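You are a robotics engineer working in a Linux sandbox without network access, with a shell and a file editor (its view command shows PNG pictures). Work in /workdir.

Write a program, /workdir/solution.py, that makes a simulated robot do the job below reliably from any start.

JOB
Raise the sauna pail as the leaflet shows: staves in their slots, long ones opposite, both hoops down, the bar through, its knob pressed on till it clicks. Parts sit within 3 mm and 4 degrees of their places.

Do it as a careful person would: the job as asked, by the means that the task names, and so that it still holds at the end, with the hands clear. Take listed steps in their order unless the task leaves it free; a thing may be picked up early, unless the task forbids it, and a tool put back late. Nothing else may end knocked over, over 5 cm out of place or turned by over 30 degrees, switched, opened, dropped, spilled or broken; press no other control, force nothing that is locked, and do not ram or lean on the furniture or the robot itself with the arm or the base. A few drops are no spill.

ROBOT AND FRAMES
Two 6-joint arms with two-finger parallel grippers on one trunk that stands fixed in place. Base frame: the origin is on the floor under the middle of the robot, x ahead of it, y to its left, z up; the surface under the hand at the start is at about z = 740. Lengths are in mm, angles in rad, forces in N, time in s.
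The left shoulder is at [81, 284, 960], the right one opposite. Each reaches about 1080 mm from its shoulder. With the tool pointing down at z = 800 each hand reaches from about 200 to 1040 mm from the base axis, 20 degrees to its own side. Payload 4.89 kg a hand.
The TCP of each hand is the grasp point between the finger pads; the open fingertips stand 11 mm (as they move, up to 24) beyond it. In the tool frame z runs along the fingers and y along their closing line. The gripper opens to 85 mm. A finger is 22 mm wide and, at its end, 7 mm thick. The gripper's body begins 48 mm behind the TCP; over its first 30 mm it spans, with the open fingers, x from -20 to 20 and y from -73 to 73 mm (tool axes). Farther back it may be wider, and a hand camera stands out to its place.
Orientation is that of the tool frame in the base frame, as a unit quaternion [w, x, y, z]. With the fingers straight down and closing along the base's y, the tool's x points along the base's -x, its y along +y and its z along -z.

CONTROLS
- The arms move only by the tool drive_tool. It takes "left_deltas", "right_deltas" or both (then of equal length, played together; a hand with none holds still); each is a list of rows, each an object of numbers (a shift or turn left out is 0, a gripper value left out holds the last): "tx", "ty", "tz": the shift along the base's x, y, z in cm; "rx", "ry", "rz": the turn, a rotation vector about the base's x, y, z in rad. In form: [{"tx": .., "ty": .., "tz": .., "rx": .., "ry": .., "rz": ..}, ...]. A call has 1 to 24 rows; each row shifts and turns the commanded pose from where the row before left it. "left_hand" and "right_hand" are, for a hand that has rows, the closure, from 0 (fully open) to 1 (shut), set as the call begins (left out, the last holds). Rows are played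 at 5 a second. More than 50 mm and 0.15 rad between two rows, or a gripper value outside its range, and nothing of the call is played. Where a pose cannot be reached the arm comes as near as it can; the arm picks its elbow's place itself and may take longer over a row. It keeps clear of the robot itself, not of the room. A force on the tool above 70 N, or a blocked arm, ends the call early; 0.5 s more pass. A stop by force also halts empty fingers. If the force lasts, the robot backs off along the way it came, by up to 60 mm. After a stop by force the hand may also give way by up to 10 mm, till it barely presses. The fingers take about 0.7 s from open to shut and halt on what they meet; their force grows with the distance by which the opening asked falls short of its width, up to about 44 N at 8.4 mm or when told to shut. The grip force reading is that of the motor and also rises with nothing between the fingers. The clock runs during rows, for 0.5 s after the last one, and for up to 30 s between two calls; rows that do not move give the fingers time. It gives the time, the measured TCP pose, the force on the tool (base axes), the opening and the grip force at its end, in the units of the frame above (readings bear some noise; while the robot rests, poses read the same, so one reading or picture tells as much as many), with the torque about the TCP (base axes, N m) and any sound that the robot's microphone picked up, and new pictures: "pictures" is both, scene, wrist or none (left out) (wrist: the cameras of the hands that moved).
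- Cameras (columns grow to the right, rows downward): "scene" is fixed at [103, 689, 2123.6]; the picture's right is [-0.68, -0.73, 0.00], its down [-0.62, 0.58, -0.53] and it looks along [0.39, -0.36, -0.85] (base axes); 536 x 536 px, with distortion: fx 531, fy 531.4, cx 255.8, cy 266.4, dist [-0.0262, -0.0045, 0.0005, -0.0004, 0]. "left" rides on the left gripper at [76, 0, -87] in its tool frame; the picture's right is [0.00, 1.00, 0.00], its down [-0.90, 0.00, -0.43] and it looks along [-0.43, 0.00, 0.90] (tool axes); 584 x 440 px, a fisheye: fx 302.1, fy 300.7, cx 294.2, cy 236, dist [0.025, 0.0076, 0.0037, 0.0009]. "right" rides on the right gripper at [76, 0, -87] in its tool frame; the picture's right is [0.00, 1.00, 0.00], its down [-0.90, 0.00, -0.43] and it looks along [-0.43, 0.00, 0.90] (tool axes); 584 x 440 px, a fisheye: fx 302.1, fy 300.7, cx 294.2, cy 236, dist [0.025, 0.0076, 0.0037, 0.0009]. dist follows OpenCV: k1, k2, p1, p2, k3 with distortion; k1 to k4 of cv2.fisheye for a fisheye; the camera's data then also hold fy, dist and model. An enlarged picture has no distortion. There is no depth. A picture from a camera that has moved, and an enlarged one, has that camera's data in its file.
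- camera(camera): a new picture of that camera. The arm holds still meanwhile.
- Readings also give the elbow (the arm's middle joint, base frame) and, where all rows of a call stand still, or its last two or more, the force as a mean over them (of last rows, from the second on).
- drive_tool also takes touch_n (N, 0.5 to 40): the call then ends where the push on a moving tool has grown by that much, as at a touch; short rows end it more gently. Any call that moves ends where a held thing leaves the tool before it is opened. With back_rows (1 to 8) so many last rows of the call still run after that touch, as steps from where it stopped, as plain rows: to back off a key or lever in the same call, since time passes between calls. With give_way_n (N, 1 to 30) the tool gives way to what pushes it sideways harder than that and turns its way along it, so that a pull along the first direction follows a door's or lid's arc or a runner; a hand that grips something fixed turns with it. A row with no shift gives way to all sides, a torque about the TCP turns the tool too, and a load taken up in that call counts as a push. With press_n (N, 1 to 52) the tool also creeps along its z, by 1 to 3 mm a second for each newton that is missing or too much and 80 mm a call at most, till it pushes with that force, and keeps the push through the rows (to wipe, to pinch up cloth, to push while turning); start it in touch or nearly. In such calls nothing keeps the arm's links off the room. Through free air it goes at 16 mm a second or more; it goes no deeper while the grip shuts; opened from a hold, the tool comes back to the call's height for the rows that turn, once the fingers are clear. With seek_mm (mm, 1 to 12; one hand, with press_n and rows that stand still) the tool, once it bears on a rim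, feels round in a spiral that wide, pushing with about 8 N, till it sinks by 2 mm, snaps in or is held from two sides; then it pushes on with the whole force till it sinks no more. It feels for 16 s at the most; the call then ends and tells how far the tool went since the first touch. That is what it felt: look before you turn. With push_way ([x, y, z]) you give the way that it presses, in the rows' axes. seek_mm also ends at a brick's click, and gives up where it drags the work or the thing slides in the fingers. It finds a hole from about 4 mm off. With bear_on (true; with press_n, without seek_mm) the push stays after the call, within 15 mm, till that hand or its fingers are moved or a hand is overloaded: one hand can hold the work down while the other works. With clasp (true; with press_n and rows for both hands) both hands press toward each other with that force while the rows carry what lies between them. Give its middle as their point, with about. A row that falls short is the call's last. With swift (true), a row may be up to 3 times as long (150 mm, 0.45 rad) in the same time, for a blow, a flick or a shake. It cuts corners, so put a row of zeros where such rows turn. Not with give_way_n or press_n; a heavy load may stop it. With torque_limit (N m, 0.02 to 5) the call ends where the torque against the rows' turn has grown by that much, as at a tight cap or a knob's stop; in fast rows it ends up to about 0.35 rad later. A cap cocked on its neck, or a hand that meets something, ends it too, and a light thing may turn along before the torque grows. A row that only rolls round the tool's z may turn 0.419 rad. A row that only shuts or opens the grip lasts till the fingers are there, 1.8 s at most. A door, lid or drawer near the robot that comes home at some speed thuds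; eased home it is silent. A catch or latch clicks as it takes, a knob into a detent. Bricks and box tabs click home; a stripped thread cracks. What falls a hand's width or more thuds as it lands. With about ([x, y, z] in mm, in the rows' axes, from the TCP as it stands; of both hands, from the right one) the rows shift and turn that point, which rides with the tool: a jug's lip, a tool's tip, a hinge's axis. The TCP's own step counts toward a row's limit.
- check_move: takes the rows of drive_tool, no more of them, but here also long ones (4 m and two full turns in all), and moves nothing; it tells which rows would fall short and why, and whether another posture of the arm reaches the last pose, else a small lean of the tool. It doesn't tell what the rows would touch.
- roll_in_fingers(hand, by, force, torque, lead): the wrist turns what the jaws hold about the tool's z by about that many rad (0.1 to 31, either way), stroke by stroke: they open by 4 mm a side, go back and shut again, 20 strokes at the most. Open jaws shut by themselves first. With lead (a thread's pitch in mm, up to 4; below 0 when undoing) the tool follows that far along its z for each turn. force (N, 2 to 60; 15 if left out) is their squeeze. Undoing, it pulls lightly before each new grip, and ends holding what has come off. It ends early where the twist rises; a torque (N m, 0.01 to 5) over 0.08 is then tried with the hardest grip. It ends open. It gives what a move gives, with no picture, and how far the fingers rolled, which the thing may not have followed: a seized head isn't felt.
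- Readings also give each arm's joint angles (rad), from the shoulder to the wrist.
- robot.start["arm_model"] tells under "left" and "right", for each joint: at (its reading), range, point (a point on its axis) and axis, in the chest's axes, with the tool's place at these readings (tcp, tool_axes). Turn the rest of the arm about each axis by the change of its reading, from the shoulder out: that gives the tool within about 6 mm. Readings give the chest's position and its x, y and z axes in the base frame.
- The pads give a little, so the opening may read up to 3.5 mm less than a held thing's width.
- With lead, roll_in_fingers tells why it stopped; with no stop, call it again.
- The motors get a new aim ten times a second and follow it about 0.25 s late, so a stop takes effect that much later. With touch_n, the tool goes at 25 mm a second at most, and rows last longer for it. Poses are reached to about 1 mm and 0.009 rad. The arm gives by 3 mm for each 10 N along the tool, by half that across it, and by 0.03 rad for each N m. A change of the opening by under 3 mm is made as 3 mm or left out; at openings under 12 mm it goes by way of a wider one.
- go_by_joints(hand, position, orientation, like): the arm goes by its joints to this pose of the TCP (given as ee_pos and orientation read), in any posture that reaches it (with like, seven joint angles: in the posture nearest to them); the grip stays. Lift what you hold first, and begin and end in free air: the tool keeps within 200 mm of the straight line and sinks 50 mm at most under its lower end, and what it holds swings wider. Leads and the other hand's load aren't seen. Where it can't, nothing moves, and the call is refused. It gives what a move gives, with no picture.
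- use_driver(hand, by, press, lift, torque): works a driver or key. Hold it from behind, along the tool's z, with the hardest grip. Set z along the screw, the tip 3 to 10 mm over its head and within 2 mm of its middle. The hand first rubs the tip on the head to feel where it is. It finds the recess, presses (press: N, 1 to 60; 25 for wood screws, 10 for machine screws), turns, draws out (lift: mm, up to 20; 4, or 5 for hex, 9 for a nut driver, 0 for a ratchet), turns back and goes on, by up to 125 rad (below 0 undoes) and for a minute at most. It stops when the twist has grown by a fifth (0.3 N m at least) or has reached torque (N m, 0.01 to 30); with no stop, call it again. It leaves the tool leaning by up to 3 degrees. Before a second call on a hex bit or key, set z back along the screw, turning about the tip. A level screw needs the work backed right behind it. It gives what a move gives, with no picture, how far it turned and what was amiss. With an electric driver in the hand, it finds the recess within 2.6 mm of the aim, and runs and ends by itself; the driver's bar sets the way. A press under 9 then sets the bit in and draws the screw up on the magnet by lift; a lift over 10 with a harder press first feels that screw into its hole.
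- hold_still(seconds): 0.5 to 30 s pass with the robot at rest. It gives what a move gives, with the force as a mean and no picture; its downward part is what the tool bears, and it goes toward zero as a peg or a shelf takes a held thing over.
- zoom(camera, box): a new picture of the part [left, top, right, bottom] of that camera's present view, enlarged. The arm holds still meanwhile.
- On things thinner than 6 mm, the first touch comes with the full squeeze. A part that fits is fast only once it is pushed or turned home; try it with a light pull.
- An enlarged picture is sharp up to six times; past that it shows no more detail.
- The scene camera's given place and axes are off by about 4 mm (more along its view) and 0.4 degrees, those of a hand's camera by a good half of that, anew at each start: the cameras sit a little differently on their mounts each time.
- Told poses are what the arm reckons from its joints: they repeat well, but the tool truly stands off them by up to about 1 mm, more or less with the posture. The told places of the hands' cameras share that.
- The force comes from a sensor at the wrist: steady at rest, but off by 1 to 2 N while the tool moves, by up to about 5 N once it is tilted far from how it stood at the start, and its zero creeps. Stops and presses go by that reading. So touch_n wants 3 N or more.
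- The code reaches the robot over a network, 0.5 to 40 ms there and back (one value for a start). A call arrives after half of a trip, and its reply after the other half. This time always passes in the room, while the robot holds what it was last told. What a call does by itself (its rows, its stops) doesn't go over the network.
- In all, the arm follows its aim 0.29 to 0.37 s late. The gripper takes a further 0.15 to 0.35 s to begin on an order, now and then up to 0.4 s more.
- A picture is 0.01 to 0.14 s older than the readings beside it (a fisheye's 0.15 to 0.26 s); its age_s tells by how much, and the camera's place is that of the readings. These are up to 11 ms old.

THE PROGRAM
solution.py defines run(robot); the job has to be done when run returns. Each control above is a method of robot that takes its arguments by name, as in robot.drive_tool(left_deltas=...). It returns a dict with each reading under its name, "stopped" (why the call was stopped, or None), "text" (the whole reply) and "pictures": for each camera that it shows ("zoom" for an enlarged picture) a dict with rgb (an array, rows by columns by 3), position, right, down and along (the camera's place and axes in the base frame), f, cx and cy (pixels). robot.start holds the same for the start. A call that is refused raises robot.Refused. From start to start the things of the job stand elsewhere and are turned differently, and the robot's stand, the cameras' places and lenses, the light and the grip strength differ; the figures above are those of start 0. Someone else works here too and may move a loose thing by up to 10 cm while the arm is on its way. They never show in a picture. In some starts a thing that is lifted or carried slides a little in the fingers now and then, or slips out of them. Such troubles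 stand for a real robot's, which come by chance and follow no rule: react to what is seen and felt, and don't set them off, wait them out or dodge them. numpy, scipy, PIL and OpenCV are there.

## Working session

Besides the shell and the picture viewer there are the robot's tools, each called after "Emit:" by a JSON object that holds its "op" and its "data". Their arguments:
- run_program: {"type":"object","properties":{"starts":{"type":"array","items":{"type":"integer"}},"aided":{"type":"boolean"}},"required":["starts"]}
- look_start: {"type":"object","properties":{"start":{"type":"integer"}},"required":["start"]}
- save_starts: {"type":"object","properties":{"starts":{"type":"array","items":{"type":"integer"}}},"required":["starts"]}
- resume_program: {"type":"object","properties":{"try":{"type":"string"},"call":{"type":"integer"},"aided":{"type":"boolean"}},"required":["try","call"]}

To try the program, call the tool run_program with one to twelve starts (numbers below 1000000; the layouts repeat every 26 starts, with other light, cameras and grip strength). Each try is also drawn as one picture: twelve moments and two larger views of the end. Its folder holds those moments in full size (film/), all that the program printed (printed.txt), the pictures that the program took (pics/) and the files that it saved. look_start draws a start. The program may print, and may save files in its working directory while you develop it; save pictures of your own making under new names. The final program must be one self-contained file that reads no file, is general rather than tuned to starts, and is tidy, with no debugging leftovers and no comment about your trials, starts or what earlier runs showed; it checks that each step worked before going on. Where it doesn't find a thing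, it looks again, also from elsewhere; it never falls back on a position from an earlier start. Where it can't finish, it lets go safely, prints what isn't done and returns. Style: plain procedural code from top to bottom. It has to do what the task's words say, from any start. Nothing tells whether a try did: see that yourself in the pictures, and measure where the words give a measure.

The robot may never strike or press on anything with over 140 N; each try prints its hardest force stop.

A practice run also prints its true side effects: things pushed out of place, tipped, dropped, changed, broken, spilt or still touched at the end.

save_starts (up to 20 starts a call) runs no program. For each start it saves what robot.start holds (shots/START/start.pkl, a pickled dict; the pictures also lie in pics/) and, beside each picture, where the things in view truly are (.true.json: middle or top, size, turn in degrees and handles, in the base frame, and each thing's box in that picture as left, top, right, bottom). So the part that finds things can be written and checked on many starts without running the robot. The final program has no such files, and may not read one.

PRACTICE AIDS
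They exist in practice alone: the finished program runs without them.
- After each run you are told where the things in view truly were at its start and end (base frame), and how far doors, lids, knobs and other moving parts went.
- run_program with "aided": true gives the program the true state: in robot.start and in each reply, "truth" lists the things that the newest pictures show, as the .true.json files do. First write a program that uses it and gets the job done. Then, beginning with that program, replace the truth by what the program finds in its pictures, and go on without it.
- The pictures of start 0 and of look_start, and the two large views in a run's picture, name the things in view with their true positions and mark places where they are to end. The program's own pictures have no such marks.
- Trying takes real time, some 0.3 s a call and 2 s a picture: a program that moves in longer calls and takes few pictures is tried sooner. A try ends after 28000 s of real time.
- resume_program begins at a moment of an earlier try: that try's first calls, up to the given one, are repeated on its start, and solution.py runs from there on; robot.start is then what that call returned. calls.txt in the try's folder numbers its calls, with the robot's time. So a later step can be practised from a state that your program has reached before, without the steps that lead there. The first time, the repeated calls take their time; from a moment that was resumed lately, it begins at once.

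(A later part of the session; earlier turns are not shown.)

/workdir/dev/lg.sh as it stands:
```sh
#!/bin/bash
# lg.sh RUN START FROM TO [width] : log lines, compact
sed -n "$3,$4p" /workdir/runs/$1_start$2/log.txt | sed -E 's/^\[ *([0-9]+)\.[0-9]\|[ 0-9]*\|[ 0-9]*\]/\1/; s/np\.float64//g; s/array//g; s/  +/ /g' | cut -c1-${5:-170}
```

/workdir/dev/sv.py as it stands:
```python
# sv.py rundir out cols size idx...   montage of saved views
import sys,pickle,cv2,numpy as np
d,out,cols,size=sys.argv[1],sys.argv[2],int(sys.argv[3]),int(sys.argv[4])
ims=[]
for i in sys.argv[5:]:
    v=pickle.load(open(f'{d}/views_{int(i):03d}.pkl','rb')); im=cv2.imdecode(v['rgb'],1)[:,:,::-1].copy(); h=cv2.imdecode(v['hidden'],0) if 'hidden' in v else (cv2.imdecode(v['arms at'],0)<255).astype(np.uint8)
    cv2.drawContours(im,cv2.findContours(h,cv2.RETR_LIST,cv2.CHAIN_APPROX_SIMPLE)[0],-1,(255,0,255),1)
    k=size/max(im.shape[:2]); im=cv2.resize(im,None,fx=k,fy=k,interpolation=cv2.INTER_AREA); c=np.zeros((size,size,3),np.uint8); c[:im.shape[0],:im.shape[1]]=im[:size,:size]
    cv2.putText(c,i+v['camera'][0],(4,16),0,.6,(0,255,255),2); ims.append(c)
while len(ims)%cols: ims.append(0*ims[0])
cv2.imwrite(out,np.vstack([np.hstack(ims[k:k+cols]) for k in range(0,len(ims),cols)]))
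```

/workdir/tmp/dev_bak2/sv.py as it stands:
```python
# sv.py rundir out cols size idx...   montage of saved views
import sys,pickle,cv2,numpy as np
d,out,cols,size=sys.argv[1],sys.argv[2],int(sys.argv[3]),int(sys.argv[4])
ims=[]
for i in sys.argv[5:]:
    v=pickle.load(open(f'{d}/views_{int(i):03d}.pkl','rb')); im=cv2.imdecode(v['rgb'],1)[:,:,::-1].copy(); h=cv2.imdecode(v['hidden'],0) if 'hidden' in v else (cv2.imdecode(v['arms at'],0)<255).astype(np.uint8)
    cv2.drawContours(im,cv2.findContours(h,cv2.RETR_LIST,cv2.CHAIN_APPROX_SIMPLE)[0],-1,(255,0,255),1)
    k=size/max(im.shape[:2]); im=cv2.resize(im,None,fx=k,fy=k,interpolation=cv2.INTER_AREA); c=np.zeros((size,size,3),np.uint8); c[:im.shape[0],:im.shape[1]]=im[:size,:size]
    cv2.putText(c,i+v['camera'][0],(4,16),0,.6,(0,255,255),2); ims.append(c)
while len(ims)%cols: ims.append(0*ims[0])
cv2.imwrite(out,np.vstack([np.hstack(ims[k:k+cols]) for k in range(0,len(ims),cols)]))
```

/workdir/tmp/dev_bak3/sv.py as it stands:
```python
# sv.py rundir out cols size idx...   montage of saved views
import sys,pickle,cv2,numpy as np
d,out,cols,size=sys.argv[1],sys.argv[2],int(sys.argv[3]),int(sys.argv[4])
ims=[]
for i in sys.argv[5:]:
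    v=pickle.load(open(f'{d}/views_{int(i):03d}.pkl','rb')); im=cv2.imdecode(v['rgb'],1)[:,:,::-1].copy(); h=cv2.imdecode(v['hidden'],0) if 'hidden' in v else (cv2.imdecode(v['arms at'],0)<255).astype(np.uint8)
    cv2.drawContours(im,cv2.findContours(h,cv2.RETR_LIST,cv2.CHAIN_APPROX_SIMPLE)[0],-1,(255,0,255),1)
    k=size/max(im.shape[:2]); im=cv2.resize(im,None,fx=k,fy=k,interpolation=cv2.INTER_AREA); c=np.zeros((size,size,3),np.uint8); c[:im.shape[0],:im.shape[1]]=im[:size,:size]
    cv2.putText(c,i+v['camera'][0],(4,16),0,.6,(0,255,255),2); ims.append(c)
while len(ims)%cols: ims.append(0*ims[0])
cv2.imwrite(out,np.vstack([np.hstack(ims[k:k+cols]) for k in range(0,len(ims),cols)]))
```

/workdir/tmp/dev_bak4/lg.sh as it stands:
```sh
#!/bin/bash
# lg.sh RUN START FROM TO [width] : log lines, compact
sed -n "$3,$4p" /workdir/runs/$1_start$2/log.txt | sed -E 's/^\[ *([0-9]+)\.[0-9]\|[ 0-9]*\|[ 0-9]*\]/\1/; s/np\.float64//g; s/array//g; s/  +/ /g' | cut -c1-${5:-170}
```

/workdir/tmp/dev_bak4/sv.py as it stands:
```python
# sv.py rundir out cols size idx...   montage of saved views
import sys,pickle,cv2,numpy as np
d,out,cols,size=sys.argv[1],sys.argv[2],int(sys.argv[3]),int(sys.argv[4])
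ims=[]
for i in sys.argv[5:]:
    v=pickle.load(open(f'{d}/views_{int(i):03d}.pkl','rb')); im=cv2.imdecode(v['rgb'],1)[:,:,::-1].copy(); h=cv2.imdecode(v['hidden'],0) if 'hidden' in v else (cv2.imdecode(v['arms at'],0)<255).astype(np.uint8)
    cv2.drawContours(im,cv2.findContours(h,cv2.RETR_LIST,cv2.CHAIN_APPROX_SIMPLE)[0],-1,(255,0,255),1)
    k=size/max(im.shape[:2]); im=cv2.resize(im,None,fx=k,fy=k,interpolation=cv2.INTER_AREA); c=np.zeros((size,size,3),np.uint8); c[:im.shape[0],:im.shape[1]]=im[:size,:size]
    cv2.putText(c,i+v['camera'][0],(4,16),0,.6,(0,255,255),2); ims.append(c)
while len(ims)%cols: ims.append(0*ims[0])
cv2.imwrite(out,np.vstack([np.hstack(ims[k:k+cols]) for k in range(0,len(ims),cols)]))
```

```bash
cd /workdir; sed -n 1,202p dev/p6_things.py
```

```text
# ---------------------------------------------------------------- finding the other things
EDGE_DATA = ("points", "tangents", "normals", "shares")


def round_corners(profile):
    return np.concatenate([radius * heading(np.arange(16) * np.pi / 8) + z * EZ for radius, z in profile])


def rims(circles, count):
    """A model of circular edges, each given by radius, height and the ways its wall and its flat face look."""
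    out = heading(np.arange(count) * 2 * np.pi / count)
    points = np.concatenate([radius * out + z * EZ for radius, z, _, _ in circles])
    normals = np.concatenate([np.stack([wall * out, 0 * out + flat * EZ], 1) for _, _, wall, flat in circles])
    return {"planes": [], "corners": points, "points": points, "normals": normals, "shares": np.ones(len(points)),
            "tangents": np.tile(np.cross(EZ, out), (len(circles), 1))}


def hoop_model(inner, outer, height):
    return rims([(inner, 0, -1, -1), (inner, height, -1, 1), (outer, 0, 1, -1), (outer, height, 1, 1)], 72)


def slot_model():
    points, tangents = slot_edges([np.eye(4)])
    return {"planes": [], "corners": points, "points": points, "tangents": tangents, "shares": np.full(len(points), 2.0),
            "normals": np.stack([np.cross(EZ, tangents), 0 * tangents + EZ], 1)}


def bar_model():
    shaft = [(BAR_RADIUS, 0), (BAR_RADIUS, BAR_LENGTH - 2), (BAR_RADIUS - 2, BAR_LENGTH)]
    head = [(HEAD_RADIUS - 3, 0), (HEAD_RADIUS, -3), (HEAD_RADIUS, 3 - HEAD_LENGTH), (HEAD_RADIUS - 3, -HEAD_LENGTH)]
    return solid([round_corners(shaft), round_corners(head)], 5.0)


def knob_model():
    body = round_corners([(KNOB_RADIUS, 0), (KNOB_RADIUS, KNOB_LENGTH - 3), (KNOB_RADIUS - 3, KNOB_LENGTH)])
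    return joined([(solid([body], 3.0), np.eye(4)), (rims([(MOUTH_RADIUS, 0, -1, -1)], 16), np.eye(4))])


def far_end(model, z):
    """The model with only its edges beyond z, and turning about its origin when it is fitted."""
    return {**model, **{key: model[key][model["points"][:, 2] > z] for key in EDGE_DATA}, "pivot": np.zeros(3)}


MODELS = {"bar": bar_model(), "knob": knob_model(), **{name: hoop_model(*size) for name, size in HOOP_SIZES.items()}}
PARTS = {**STAVES, **MODELS}
TIP = far_end(MODELS["bar"], BAR_LENGTH - 65)
BORE = rims([(HOLE_RADIUS, -7, -1, -1), (HOLE_RADIUS, 3.8, -1, 1)], 16), pose_of(HOLE_HEIGHT * EZ, axes_from(EX, EY))
EAR = far_end(joined([(STAVES["long"], np.eye(4)), BORE]), HOLE_HEIGHT - 25)
SLOT = slot_model()
STANDING = {kind: far_end(STAVES[kind], 4) for kind in STAVES}
WALL = solid([round_corners([(LOWER_RADIUS - 1.5, 0), (LOWER_RADIUS - 1.5, STEP), (UPPER_RADIUS - 3, TOP["short"])])], 50.0)
MAP_STEP = 2.0


def middle_of(kind):
    corners = PARTS[kind]["corners"]
    return (corners.min(0) + corners.max(0)) / 2


def surroundings(kind, T, margin):
    """Points all round a part at pose T, to enlarge a picture to."""
    corners = PARTS[kind]["corners"]
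    return (apply(T, corners)[:, None] + margin * np.vstack([np.eye(3), -np.eye(3)])).reshape(-1, 3)


def dark_wood(rgb):
    red = rgb[..., 0].astype(np.float32)
    return np.clip((red - 1.15 * rgb[..., 1] - 2) / 12, 0, 1) * np.clip((185 - red) / 30, 0, 1) * (rgb[..., 1] < 0.6 * red + 6)


def light_wood(rgb):
    return np.clip((warmth(rgb) - 0.2) / 0.1, 0, 1) * np.clip((rgb[..., 0] - np.float32(150)) / 25, 0, 1)


def bench_top(rgb):
    return np.clip((rgb[..., 1] - np.float32(1.02) * np.maximum(rgb[..., 0], rgb[..., 2] * np.float32(0.95))) / 3, 0, 1)


def paper(rgb):
    return ((warmth(rgb) < 0.22) & (rgb.min(-1) > 135)).astype(np.float32)


def holes(rgb):
    red = rgb[..., 0].astype(np.float32)
    wood = cv2.morphologyEx(red, cv2.MORPH_CLOSE, np.ones((21, 21)))
    return np.clip(2.5 * (wood - red) / (wood + 20) - 0.7, 0, 1)


def mosaic(views, feature, points):
    """The mean of a feature over the views that show each of the points."""
    total, count = np.zeros((2,) + points.shape[:-1], np.float32)
    for view in views:
        uv = project(view, points)
        seen = in_sight(view, points, uv)
        total += seen * sample(feature(view["rgb"]).astype(np.float32), uv)
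        count += seen
    return total / np.maximum(count, 1)


def matches(values, points, wanted, unwanted, angles, most):
    """The best places, as score and pose, for a pattern: values high at the wanted spots, low at the unwanted."""
    half = int(length(np.vstack([wanted, unwanted])).max() / MAP_STEP) + 2
    best, turn = np.full(values.shape, -1, np.float32), np.zeros(values.shape)
    for angle in angles:
        kernel = np.zeros((2 * half + 1,) * 2, np.float32)
        for spots, weight in ((wanted, 1), (unwanted, -1)):
            spots = np.asarray(spots)[:, :2] @ rotation(angle * EZ)[:2, :2].T
            np.add.at(kernel, cells(spots / MAP_STEP + half, len(kernel)), weight / len(spots))
        scores = cv2.filter2D(values, -1, cv2.GaussianBlur(kernel, (0, 0), 0.6), borderType=cv2.BORDER_CONSTANT)
        turn, best = np.where(scores > best, angle, turn), np.maximum(scores, best)
    found = []
    for _ in range(most):
        spot = np.unravel_index(best.argmax(), best.shape)
        found.append((float(best[spot]), pose_of(points[spot], rotation(turn[spot] * EZ))))
        best[length(points - points[spot]) < max(30, half * MAP_STEP)] = -1
    return found


def level_spots(xs, ys):
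    return np.stack(grid(xs, ys, [0]), -1)


def circle(*radii):
    return np.concatenate([radius * heading(np.arange(96) * np.pi / 48) for radius in radii])


def area(centre, half, z):
    return level_grid(centre[:2] - half, centre[:2] + half, z, MAP_STEP)


def find_fixed(views):
    """Enters the bench's outline and what stands fast on it: base, cleats and racks."""
    base, half = world["base"], np.array([460, 760])
    centre = base[:3, 3] + 90 * EX
    points = area(centre, half, TABLE)
    green = cv2.morphologyEx((mosaic(views, bench_top, points) > 0.5).astype(np.uint8), cv2.MORPH_OPEN, np.ones((9, 9)))
    labels, sizes = cv2.connectedComponentsWithStats(green)[1:3]
    world["bench"] = cv2.convexHull(points[(green > 0) & (sizes[labels, 4] > 3000)][:, :2].astype(np.float32))

    fixed = [box(base @ turned(k * np.pi / 12 * EZ), (-BASE_RADIUS, -13, -40), (BASE_RADIUS, 13, 0)) for k in range(12)]
    cleat = level_spots([102, 106, 110], np.arange(-18, 19, 4)) - 12 * EZ
    frames = [base @ turned(k * PITCH * EZ) for k in range(SLOTS)]
    wood = mosaic(views, light_wood, apply(np.array(frames), cleat)).mean(1)
    fixed += [box(T, (90, -23, -40), (115, 23, -12)) for T in frames[wood.reshape(4, -1).sum(0).argmax()::4]]

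    points = area(centre, half, TABLE + 22)
    slots = np.concatenate([level_spots([-1, 1], [-7, 0, 7]) + spot for spot in level_spots([-30, 30], [-99, -33, 33, 99])])
    beside = np.concatenate([slots + way for way in (10 * EX, -10 * EX, 22 * EY, -22 * EY)])
    racks = matches(mosaic(views, holes, points), points, slots, beside, np.arange(90) * np.pi / 90, 2)
    world["racks"], top, pitches = [], level_spots(np.arange(-42, 43, 7), np.arange(-122, 123, 7)), np.arange(-2, 3)
    for places in (T @ shift(y=66 * pitches) for score, T in racks if score > 0.25):
        bare = mosaic(views, bench_top, apply(places, top)).mean(1) + 0.01 * np.abs(pitches)
        world["racks"].append(box(places[bare.argmin()], (-51, -131, -40), (51, 131, 0)))
    world["fixed"] = fixed + world["racks"]
    trace("fixed", [round(s, 2) for s, R in racks], [R[:3, 3] - base[:3, 3] for R, _ in world["racks"]])  #DEV


def find_easel(views):
    """Enters the easel that bears the leaflet, by the sheet's lower edge."""
    points, along = area(world["base"][:3, 3] + 90 * EX, np.array([460, 760]), TABLE), np.arange(-200, 201, 10)
    score, T = matches(mosaic(views, paper, points), points, level_spots([3, 7, 14, 25], along),
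                       np.vstack([level_spots([-3, -8], along), level_spots([3, 7, 14], [-228, -222, 222, 228])]),
                       np.radians(np.arange(-40, 41, 1.0)), 1)[0]
    if score > 0.3:
        world["easel"] = [box(T @ turned(np.pi / 6 * EY), (0, -216, -20), (100, 216, 302)),
                          box(T, (110, -216, 0), (300, 216, 180))]
    trace("easel", round(score, 2), T[:3, 3] - world["base"][:3, 3], T[1, 0])  #DEV


def thing_guesses(name, views, centre, half):
    """Poses in which a hoop, the bar or the knob may lie in this area."""
    if name in HOOP_SIZES:
        inner, outer, height = HOOP_SIZES[name]
        points = area(centre, half, TABLE + 0.7 * height)
        found = matches(mosaic(views, dark_wood, points), points, circle((inner + outer) / 2), circle(inner - 11, outer + 11), [0], 2)
        return [shift(z=-0.7 * height) @ T for score, T in found if score > 0.15]
    if name == "bar":
        points, along = area(centre, half, TABLE + 18), np.arange(-80, 101, 4)
        wanted = np.vstack([level_spots(along, [-3, 3]), level_spots([-97, -94, -91], np.arange(-9, 10, 2))])
        unwanted = np.vstack([level_spots(along, [-13, 13]), level_spots([-110, 109], np.arange(-9, 10, 1.5))])
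        found = matches(mosaic(views, dark_wood, points), points, wanted, unwanted, np.arange(120) * np.pi / 60, 2)
        return [T @ pose_of([-85, 0, z], axes_from(EX, EY)) for score, T in found for z in (3, -8) if score > 0.25]
    points = area(centre, half, TABLE + 14)
    found = matches(mosaic(views, dark_wood, points), points, circle(4, 8, 10), circle(21, 25), [0], 5)
    if "bar" in world["things"]:
        found = [(score, T) for score, T in found if depth_in(MODELS["bar"], world["things"]["bar"], T[:3, 3]) < -12]
    attitudes = [np.eye(3), np.diag([1.0, -1, -1])] + [axes_from(way, EZ) for way in heading(np.arange(12) * np.pi / 6)]
    return [pose_of(T[:3, 3] * [1, 1, 0] + (TABLE + (KNOB_LENGTH / 2 if R[2, 2] else KNOB_RADIUS)) * EZ, R)
            @ shift(z=-KNOB_LENGTH / 2) for score, T in found for R in attitudes if score > max(0.3, found[0][0] - 0.15)]


def find_thing(name, views, centre, half):
    """Grade and pose of a hoop, the bar or the knob as the views show it in this area."""
    model, fits = MODELS[name], [(None, 0.0)]
    covers = [(STAVES[stave["kind"]], stave["pose"]) for stave in world["staves"]]
    spread = (6, 6, 6, 0.02, 0.02, 0.001) if name in HOOP_SIZES else (6, 6, 6, 0.15, 0.15, 0.001)
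    for T in thing_guesses(name, views, centre, half):
        near = [cover for cover in covers if length((cover[1] - T)[:3, 3]) < (150 if name == "knob" else 300)]
        fits.append(fit_model(model, T, showing(views, apply(T, model["corners"])), (5, 3, 1.8, 1.2), 0, spread, near))
    T, grade = max(fits, key=lambda fit: fit[1] - (0 if fit[0] is None else 0.01 * abs(apply(fit[0], model["corners"])[:, 2].min() - TABLE) * (name != "bar")))
    trace("thing", name, round(grade, 2), None if T is None else (T[:3, 3], T[:3, 2]), np.sort([f[1] for f in fits])[::-1][:4])  #DEV
    return grade, T
```

```bash
cd /workdir; dev/lg.sh 020 43 230 250 200; echo ...; dev/lg.sh 020 43 318 336 200
```

```text
966 trim [ 0.32 -0.03 0. ] [-1.5 0.6 -0.6]
967 touched left left 4.8 [-0.7 0.1 0.4]
967 seat 6 (0.0, 0.0) lag [ 1.38 -0.83 0. ] at [-0.75 0.36 0.72] force [0.57 0.43 0.4 ] 10.5
972 stands 6 views 183 0.74 [-0.16 -1.04 0.08]
972 === slot 7 short calls 623
979 look left [692.6 363.48] views 185 left 4 [('s', 693.0, 363.0, 747.0, 0.9)]
979 pick left short [692.91 362.97 746.72] 0.6 ((48.0), ([0., 0.]), (5.0)) 55.0
983 check view 188 0.95 [ 0.01 -0.73 -0.02]
989 shut 0.0 [-0.9 0. -0.2]
989 TROUBLE the part didn't stay in the fingers
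1001 look left [693.9 362.7] views 189 left 4 [('s', 720.0, 456.0, 747.0, 0.8), ('s', 866.0, 278.0, 748.0, 0.66)]
1010 look left [692.91 362.97] views 192 left 4 [('s', 721.0, 456.0, 747.0, 0.83), ('s', 866.0, 277.0, 749.0, 0.64)]
1010 pick left short [720.59 456. 746.57] 1.0 ((48.0), ([0., 0.]), (3.5)) 55.0
1016 check view 195 0.94 [-0.16 -1.27 0.35]
1022 shut 33.6 [-0.9 -0.2 -0.1]
1024 meet left [720.41 179.43 913.74] [-0.33 -0.57 -0.75] [ 0.34 0.67 -0.66] grasp [ -1.5 0. 104. ] [ 0. 0. -1.] 11.0
1033 held left right views 196 short 0.84 [ 0.22 -0.97 0.3 ] [ 0.07 0.52 -0.32] w 33.6 [0.87 0.62 0.54 0.45]
1038 taken 10.5 [3. 2.5 1.2] [ 0. 0. -0.7]
1047 held right right views 198 short 0.8 [ 1.7 -1.37 0.17] [-2.04 -0.47 0.02] w 10.5 [1.04 0.57 0.49 0.48]
1054 trim [-0.66 0.55 0. ] [-0.5 0.6 0.1]
1055 trim [-0.53 0.12 0. ] [-0.7 0.9 -0.4]
...
1300 touched right left 4.9 [0.5 0.5 0.6]
1300 seat 9 (0.0, 0.0) lag [0. 0. 0.] at [-0.24 0.34 0.91] force [-0.65 -0.27 0.6 ] 10.5
1305 stands 9 views 237 0.76 [-0.29 0.6 -0.45]
1305 === slot 8 short calls 843
1331 easel 0.78 [238. 22. -23.74] 0.052335956242943835
1331 survey 0 views 239 []
1331 thing bar 0.73 (([535.49, 49.53, 759.6 ]), ([ 0., -1., 0.])) [0.73 0.56 0.43 0.42]
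1331 thing knob 0.83 (([ 503.09, -444.82, 740.88]), ([ 0.02, -0.02, 1. ])) [0.83 0.71 0.58 0.58]
1331 thing wide 0.73 (([570.08, 178.85, 740.29]), ([-0., -0., 1.])) [0.73 0.41 0. ]
1331 thing narrow 0.69 (([ 598.85, -303.38, 739.28]), ([-0., 0., 1.])) [0.69 0.49 0. ]
1331 TROUBLE no short stave was found that can be taken
1417 easel 0.74 [238. 20. -23.74] 0.052335956242943835
1417 survey 0 views 263 []
1417 thing bar 0.81 (([535.21, 49.19, 759.94]), ([-0., -1., -0.])) [0.81 0.77 0.43 0.43]
1417 thing knob 0.84 (([ 503.38, -444.84, 741.26]), ([ 0.01, -0. , 1. ])) [0.84 0.72 0.59 0.59]
1417 thing wide 0.75 (([569.55, 178.45, 740.4 ]), ([-0., 0., 1.])) [0.75 0.34 0. ]
1417 thing narrow 0.78 (([ 598.83, -302.79, 739.59]), ([-0., 0., 1.])) [0.78 0.52 0. ]
1417 TROUBLE no short stave was found that can be taken
1478 easel 0.76 [238. 22. -23.74] 0.052335956242943835
```

```bash
cd /workdir; dev/lg.sh 020 49 15 24 420; echo ...;  dev/lg.sh 020 49 276 313 200
```

```text
43 slots right 0.77 [760.22 -99.59 763.15] 0.19915570217061404
43 slots right 0.96 [ 760.77 -101.78 763.51] 0.18089205626196808
43 slots right 0.73 [ 761.22 -100.39 763.24] 0.18387311748460997
43 slots right 0.73 [ 758.26 -101.3 763.16] 0.18330596485136738
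43 slots right 0.94 [ 759.83 -101.05 762.24] 0.18331578793503617
43 slots right 0.7 [ 758.3 -100.31 763.11] 0.176409637581297
43 mount right [ 0.78 -0.39 -1.07] [-3.28 2.01 0.77] [ 759.51 -100.75 764.02] [-0.99 0.66 0.38] rms 0.2701860065956138
43 slots right 0.76 [ 759.61 -100.74 764.03] 0.19525556205973624
43 slots right 0.99 [ 759.53 -100.64 763.72] 0.18854899694630187
43 slots right 0.73 [ 759.98 -100.72 764.12] 0.18566050779144483
...
1194 thing narrow 0.68 (([ 633.31, -362.79, 738.58]), ([ 0.02, -0. , 1. ])) [0.68 0.47 0. ]
1229 look left [938.34 153.19] views 266 left 1 []
1237 look right [ 980.02 -481. ] views 269 left 0 []
1295 easel 0.7 [208. -68. -24.01] -0.03489949670250097
1295 survey 1 views 272 [('s', 980.0, -481.0, 747.0, 0.79)]
1295 thing bar 0.78 (([585.24, -1.16, 760.4 ]), ([ 0. , -1. , -0.01])) [0.78 0.77 0.39 0.31]
1295 thing knob 0.95 (([ 908.48, -584.82, 741.1 ]), ([0.01, 0. , 1. ])) [0.95 0.79 0.67 0.66]
1295 thing wide 0.79 (([612.79, 162.81, 740.58]), ([-0.01, 0. , 1. ])) [0.79 0.43 0. ]
1295 thing narrow 0.79 (([ 633.29, -361.8 , 739.28]), ([0. , 0.01, 1. ])) [0.79 0.49 0. ]
1332 look right [ 980.25 -481.46] views 326 left 0 []
1360 easel 0.73 [208. -74. -24.01] -0.03489949670250097
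1360 survey 2 views 329 [('s', 980.0, -482.0, 747.0, 0.76), ('s', 938.0, 153.0, 747.0, 0.69)]
1360 thing bar 0.65 (([584.39, -0.79, 757.88]), ([ 0., -1., 0.])) [0.65 0.58 0.37 0.36]
1360 thing knob 0.84 (([ 908.19, -584.47, 740.57]), ([ 0.03, -0.01, 1. ])) [0.84 0.72 0.66 0.64]
1360 thing wide 0.67 (([612.75, 161.66, 739.85]), ([0. , 0.01, 1. ])) [0.67 0.47 0. ]
1360 thing narrow 0.73 (([ 633.02, -362.78, 738.79]), ([0.01, 0. , 1. ])) [0.73 0.47 0. ]
1395 look left [938.09 152.69] views 353 left 1 []
1395 TROUBLE no short stave was found that can be taken
1406 look right [ 980.06 -481.63] views 356 left 1 [('s', 980.0, -482.0, 747.0, 0.79)]
1406 pick right short [ 980.34 -481.73 747.34] 1.8 ((48.0), ([0., 6.]), (5.0)) 55.0
1411 check view 359 0.93 [-0.36 0.51 -0.03]
1417 shut 34.0 [ 0.1 -0.1 -0.4]
1419 meet right [769.85 129.26 914.01] [ 0.56 0.17 -0.81] [-0.23 -0.91 -0.34] grasp [ -1.5 0. 104. ] [ 0. 0. -1.] 11.0
1424 held right left views 360 short 0.84 [-0.08 -0.27 0.36] [-0.3 0.22 7.24] w 34.0 [0.87 0.49 0.52 0.47]
1429 taken 10.8 [-1.4 -0.6 -2.1] [ 1.4 1.1 -0.8]
1440 held left left views 362 short 0.82 [1.14 1.02 0.45] [ 0.29 -0.46 -0. ] w 10.4 [1.17 0.58 0.5 0.5 ]
1448 trim [1.34 0.61 0. ] [ 0.3 0.4 -1.3]
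1449 trim [-0.25 -0.26 0. ] [ 0.5 0.6 -1.8]
1450 seat 9 (0.0, 0.0) lag [1.08 0.49 0. ] at [-0.11 -0.05 -0.96] force [-0.38 -1.68 3.7 ] 10.4
1455 stands 9 views 364 0.8 [-0.44 0.15 -1.56]
1455 === slot 8 short calls 975
1482 easel 0.75 [210. -66. -24.01] -0.052335956242943835
1482 survey 0 views 366 []
1482 thing bar 0.68 (([584.99, -1.21, 759.59]), ([ 0., -1., -0.])) [0.68 0.52 0.46 0.44]
1482 thing knob 0.82 (([ 908.2 , -584.18, 741.51]), ([0.02, 0. , 1. ])) [0.82 0.69 0.68 0.65]
1482 thing wide 0.68 (([612.76, 162.67, 739.25]), ([-0.01, 0.01, 1. ])) [0.68 0.43 0. ]
1482 thing narrow 0.73 (([ 633.13, -362.05, 739.32]), ([-0., 0., 1.])) [0.73 0.47 0. ]
1482 TROUBLE no short stave was found that can be taken
```

```bash
cd /workdir; python3 dev/sv.py runs/020_start49 tmp/a.png 3 420 266 267 268 269 270 271; dev/lg.sh 020 43 44 58 260; echo ...; dev/lg.sh 020 43 143 156 260; grep -h "survey" runs/020_start43/log.txt | head -1 | cut -c1-900; grep -h mount runs/020_start43/log.txt | cut -c1-200
```

```text
137 look left [881.67 392.48] views 41 left 16 [('s', 962.0, 449.0, 748.0, 0.88), ('s', 865.0, 277.0, 748.0, 0.76), ('l', 881.0, 392.0, 756.0, 0.85), ('s', 843.0, 442.0, 747.0, 0.77)]
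137 pick left long [881.03 392.25 755.83] 0.5 ((78.0), ([0., 0.]), (9.0)) 55.0
144 check view 44 0.87 [ 0.27 0.15 -0.01]
149 shut 34.5 [-0.5 0. 0.6]
152 TEXT ['heard: thud', 'stopped in row 3 (left hand): the held thing left the tool; the commanded pose is now the measured one'] {}
152 TROUBLE the part didn't stay in the fingers
163 look left [883.1 387.9] views 45 left 16 [('s', 865.0, 278.0, 747.0, 0.77), ('s', 912.0, 226.0, 746.0, 0.85), ('s', 962.0, 450.0, 747.0, 0.88), ('l', 884.0, 388.0, 754.0, 0.78), ('s', 841.0, 444.0, 747.0, 0.77), ('s', 692.0, 364.0, 748.0, 0.73)]
172 look left [881.03 392.25] views 48 left 16 [('s', 865.0, 277.0, 747.0, 0.76), ('s', 962.0, 450.0, 747.0, 0.88), ('s', 912.0, 226.0, 746.0, 0.84), ('s', 693.0, 363.0, 746.0, 0.85), ('l', 884.0, 388.0, 755.0, 0.78), ('s', 841.0, 444.0, 746.0, 0.79)]
180 look right [ 766.46 -537.07] views 51 left 16 [('l', 766.0, -537.0, 747.0, 0.81), ('s', 663.0, -508.0, 747.0, 0.78)]
180 pick right long [ 766.25 -537.42 747.02] 0.4 ((68.0), ([0., 0.]), (6.1)) 55.0
186 check view 54 0.92 [ 0.22 0. -0.17]
192 shut 34.5 [-1. 1.2 0.3]
194 meet right [ 720.41 -280.57 913.74] [-0.02 0.68 -0.74] [ 0.3 -0.72 -0.62] grasp [ -1.5 0. 174. ] [ 0. 0. -1.] 11.0
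198 held right left views 55 long 0.82 [-0.43 -0.74 0.57] [-0.15 0.11 -2.52] w 34.5 [0.85 0.45 0.56 0.45]
203 taken 9.9 [ 0.9 -0.9 1.7] [0.5 2.1 1.7]
...
546 look left [ 505.18 -220.9 ] views 115 left 10 [('s', 506.0, -222.0, 747.0, 0.86)]
546 pick left short [ 505.85 -221.55 747.12] 1.3 ((28.0), ([0., 0.]), (6.1)) 55.0
552 check view 118 0.87 [-0.48 -0.39 -0.08]
558 shut 33.9 [-0.5 -0.1 0.7]
561 TEXT ['heard: thud', 'stopped in row 3 (left hand): the held thing left the tool; the commanded pose is now the measured one'] {}
561 TROUBLE the part didn't stay in the fingers
573 look right [ 488.8 -231.2] views 119 left 10 [('s', 613.0, -430.0, 746.0, 0.77), ('s', 471.0, -232.0, 747.0, 0.69)]
582 look right [ 505.85 -221.55] views 122 left 10 [('s', 613.0, -429.0, 747.0, 0.78), ('s', 471.0, -232.0, 749.0, 0.67)]
582 pick left short [ 471.48 -232.14 748.8 ] 1.3 ((48.0), ([0., 0.]), (3.5)) 55.0
594 check view 125 0.76 [-0.11 0.23 -0.1 ]
599 shut 32.7 [ 0.1 -0.4 3.2]
602 meet left [ 640.41 -280.57 913.74] [ 0.43 -0.76 -0.49] [ 0.03 0.56 -0.83] grasp [ -1.5 0. 104. ] [ 0. 0. -1.] 11.0
605 held left right views 126 short 0.81 [ 3.67 -0.79 0.49] [ 0.18 -0.93 6.49] w 32.4 [0.84 0.47 0.5 0.47]
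610 taken 10.5 [0.6 1.9 2.7] [ 0.8 -1.5 0.5]
[  70.5| 348|  50] survey 16 views 13 [('s', 693.0, 363.0, 747.0, 0.82), ('s', 699.0, 119.0, 748.0, 0.77), ('s', 651.0, -210.0, 758.0, 0.76), ('s', 505.0, -221.0, 748.0, 0.76), ('s', 877.0, -400.0, 748.0, 0.75), ('s', 530.0, 336.0, 747.0, 0.75), ('s', 613.0, -428.0, 748.0, 0.73), ('s', 912.0, 226.0, 747.0, 0.72), ('s', 843.0, 442.0, 748.0, 0.72), ('s', 963.0, 449.0, 747.0, 0.7), ('s', 867.0, -88.0, 746.0, 0.69), ('l', 882.0, 392.0, 756.0, 0.68), ('l', 766.0, -537.0, 747.0, 0.68), ('s', 865.0, 277.0, 748.0, 0.68), ('s', 663.0, -507.0, 747.0, 0.66), ('s', 705.0, -392.0, 749.0, 0.64)]
[  19.9|  22|   1] mount left [0.63 0.26 0.49] [-0.58  1.14  1.49] [710.81 -50.73 764.12] [-0.45 -0.06 -1.59] rms 0.2851983464174836
[  19.9|  22|   2] mount left [0.6  0.27 0.47] [-0.56  1.19  1.56] [710.8  -50.74 764.11] [-0.44 -0.08  0.9 ] rms 0.28388218273368365
[  41.6|  42|   2] mount right [-1.52  0.   -1.45] [-1.35  0.73  1.39] [709.99 -50.55 763.61] [-0.56  0.3  -1.06] rms 0.2879650053702535
[  41.6|  42|   2] mount right [-1.35  0.21 -1.06] [-0.28  0.11  1.56] [710.02 -50.4  763.36] [-1.32  0.23 -0.23] rms 0.2962393095940643
```

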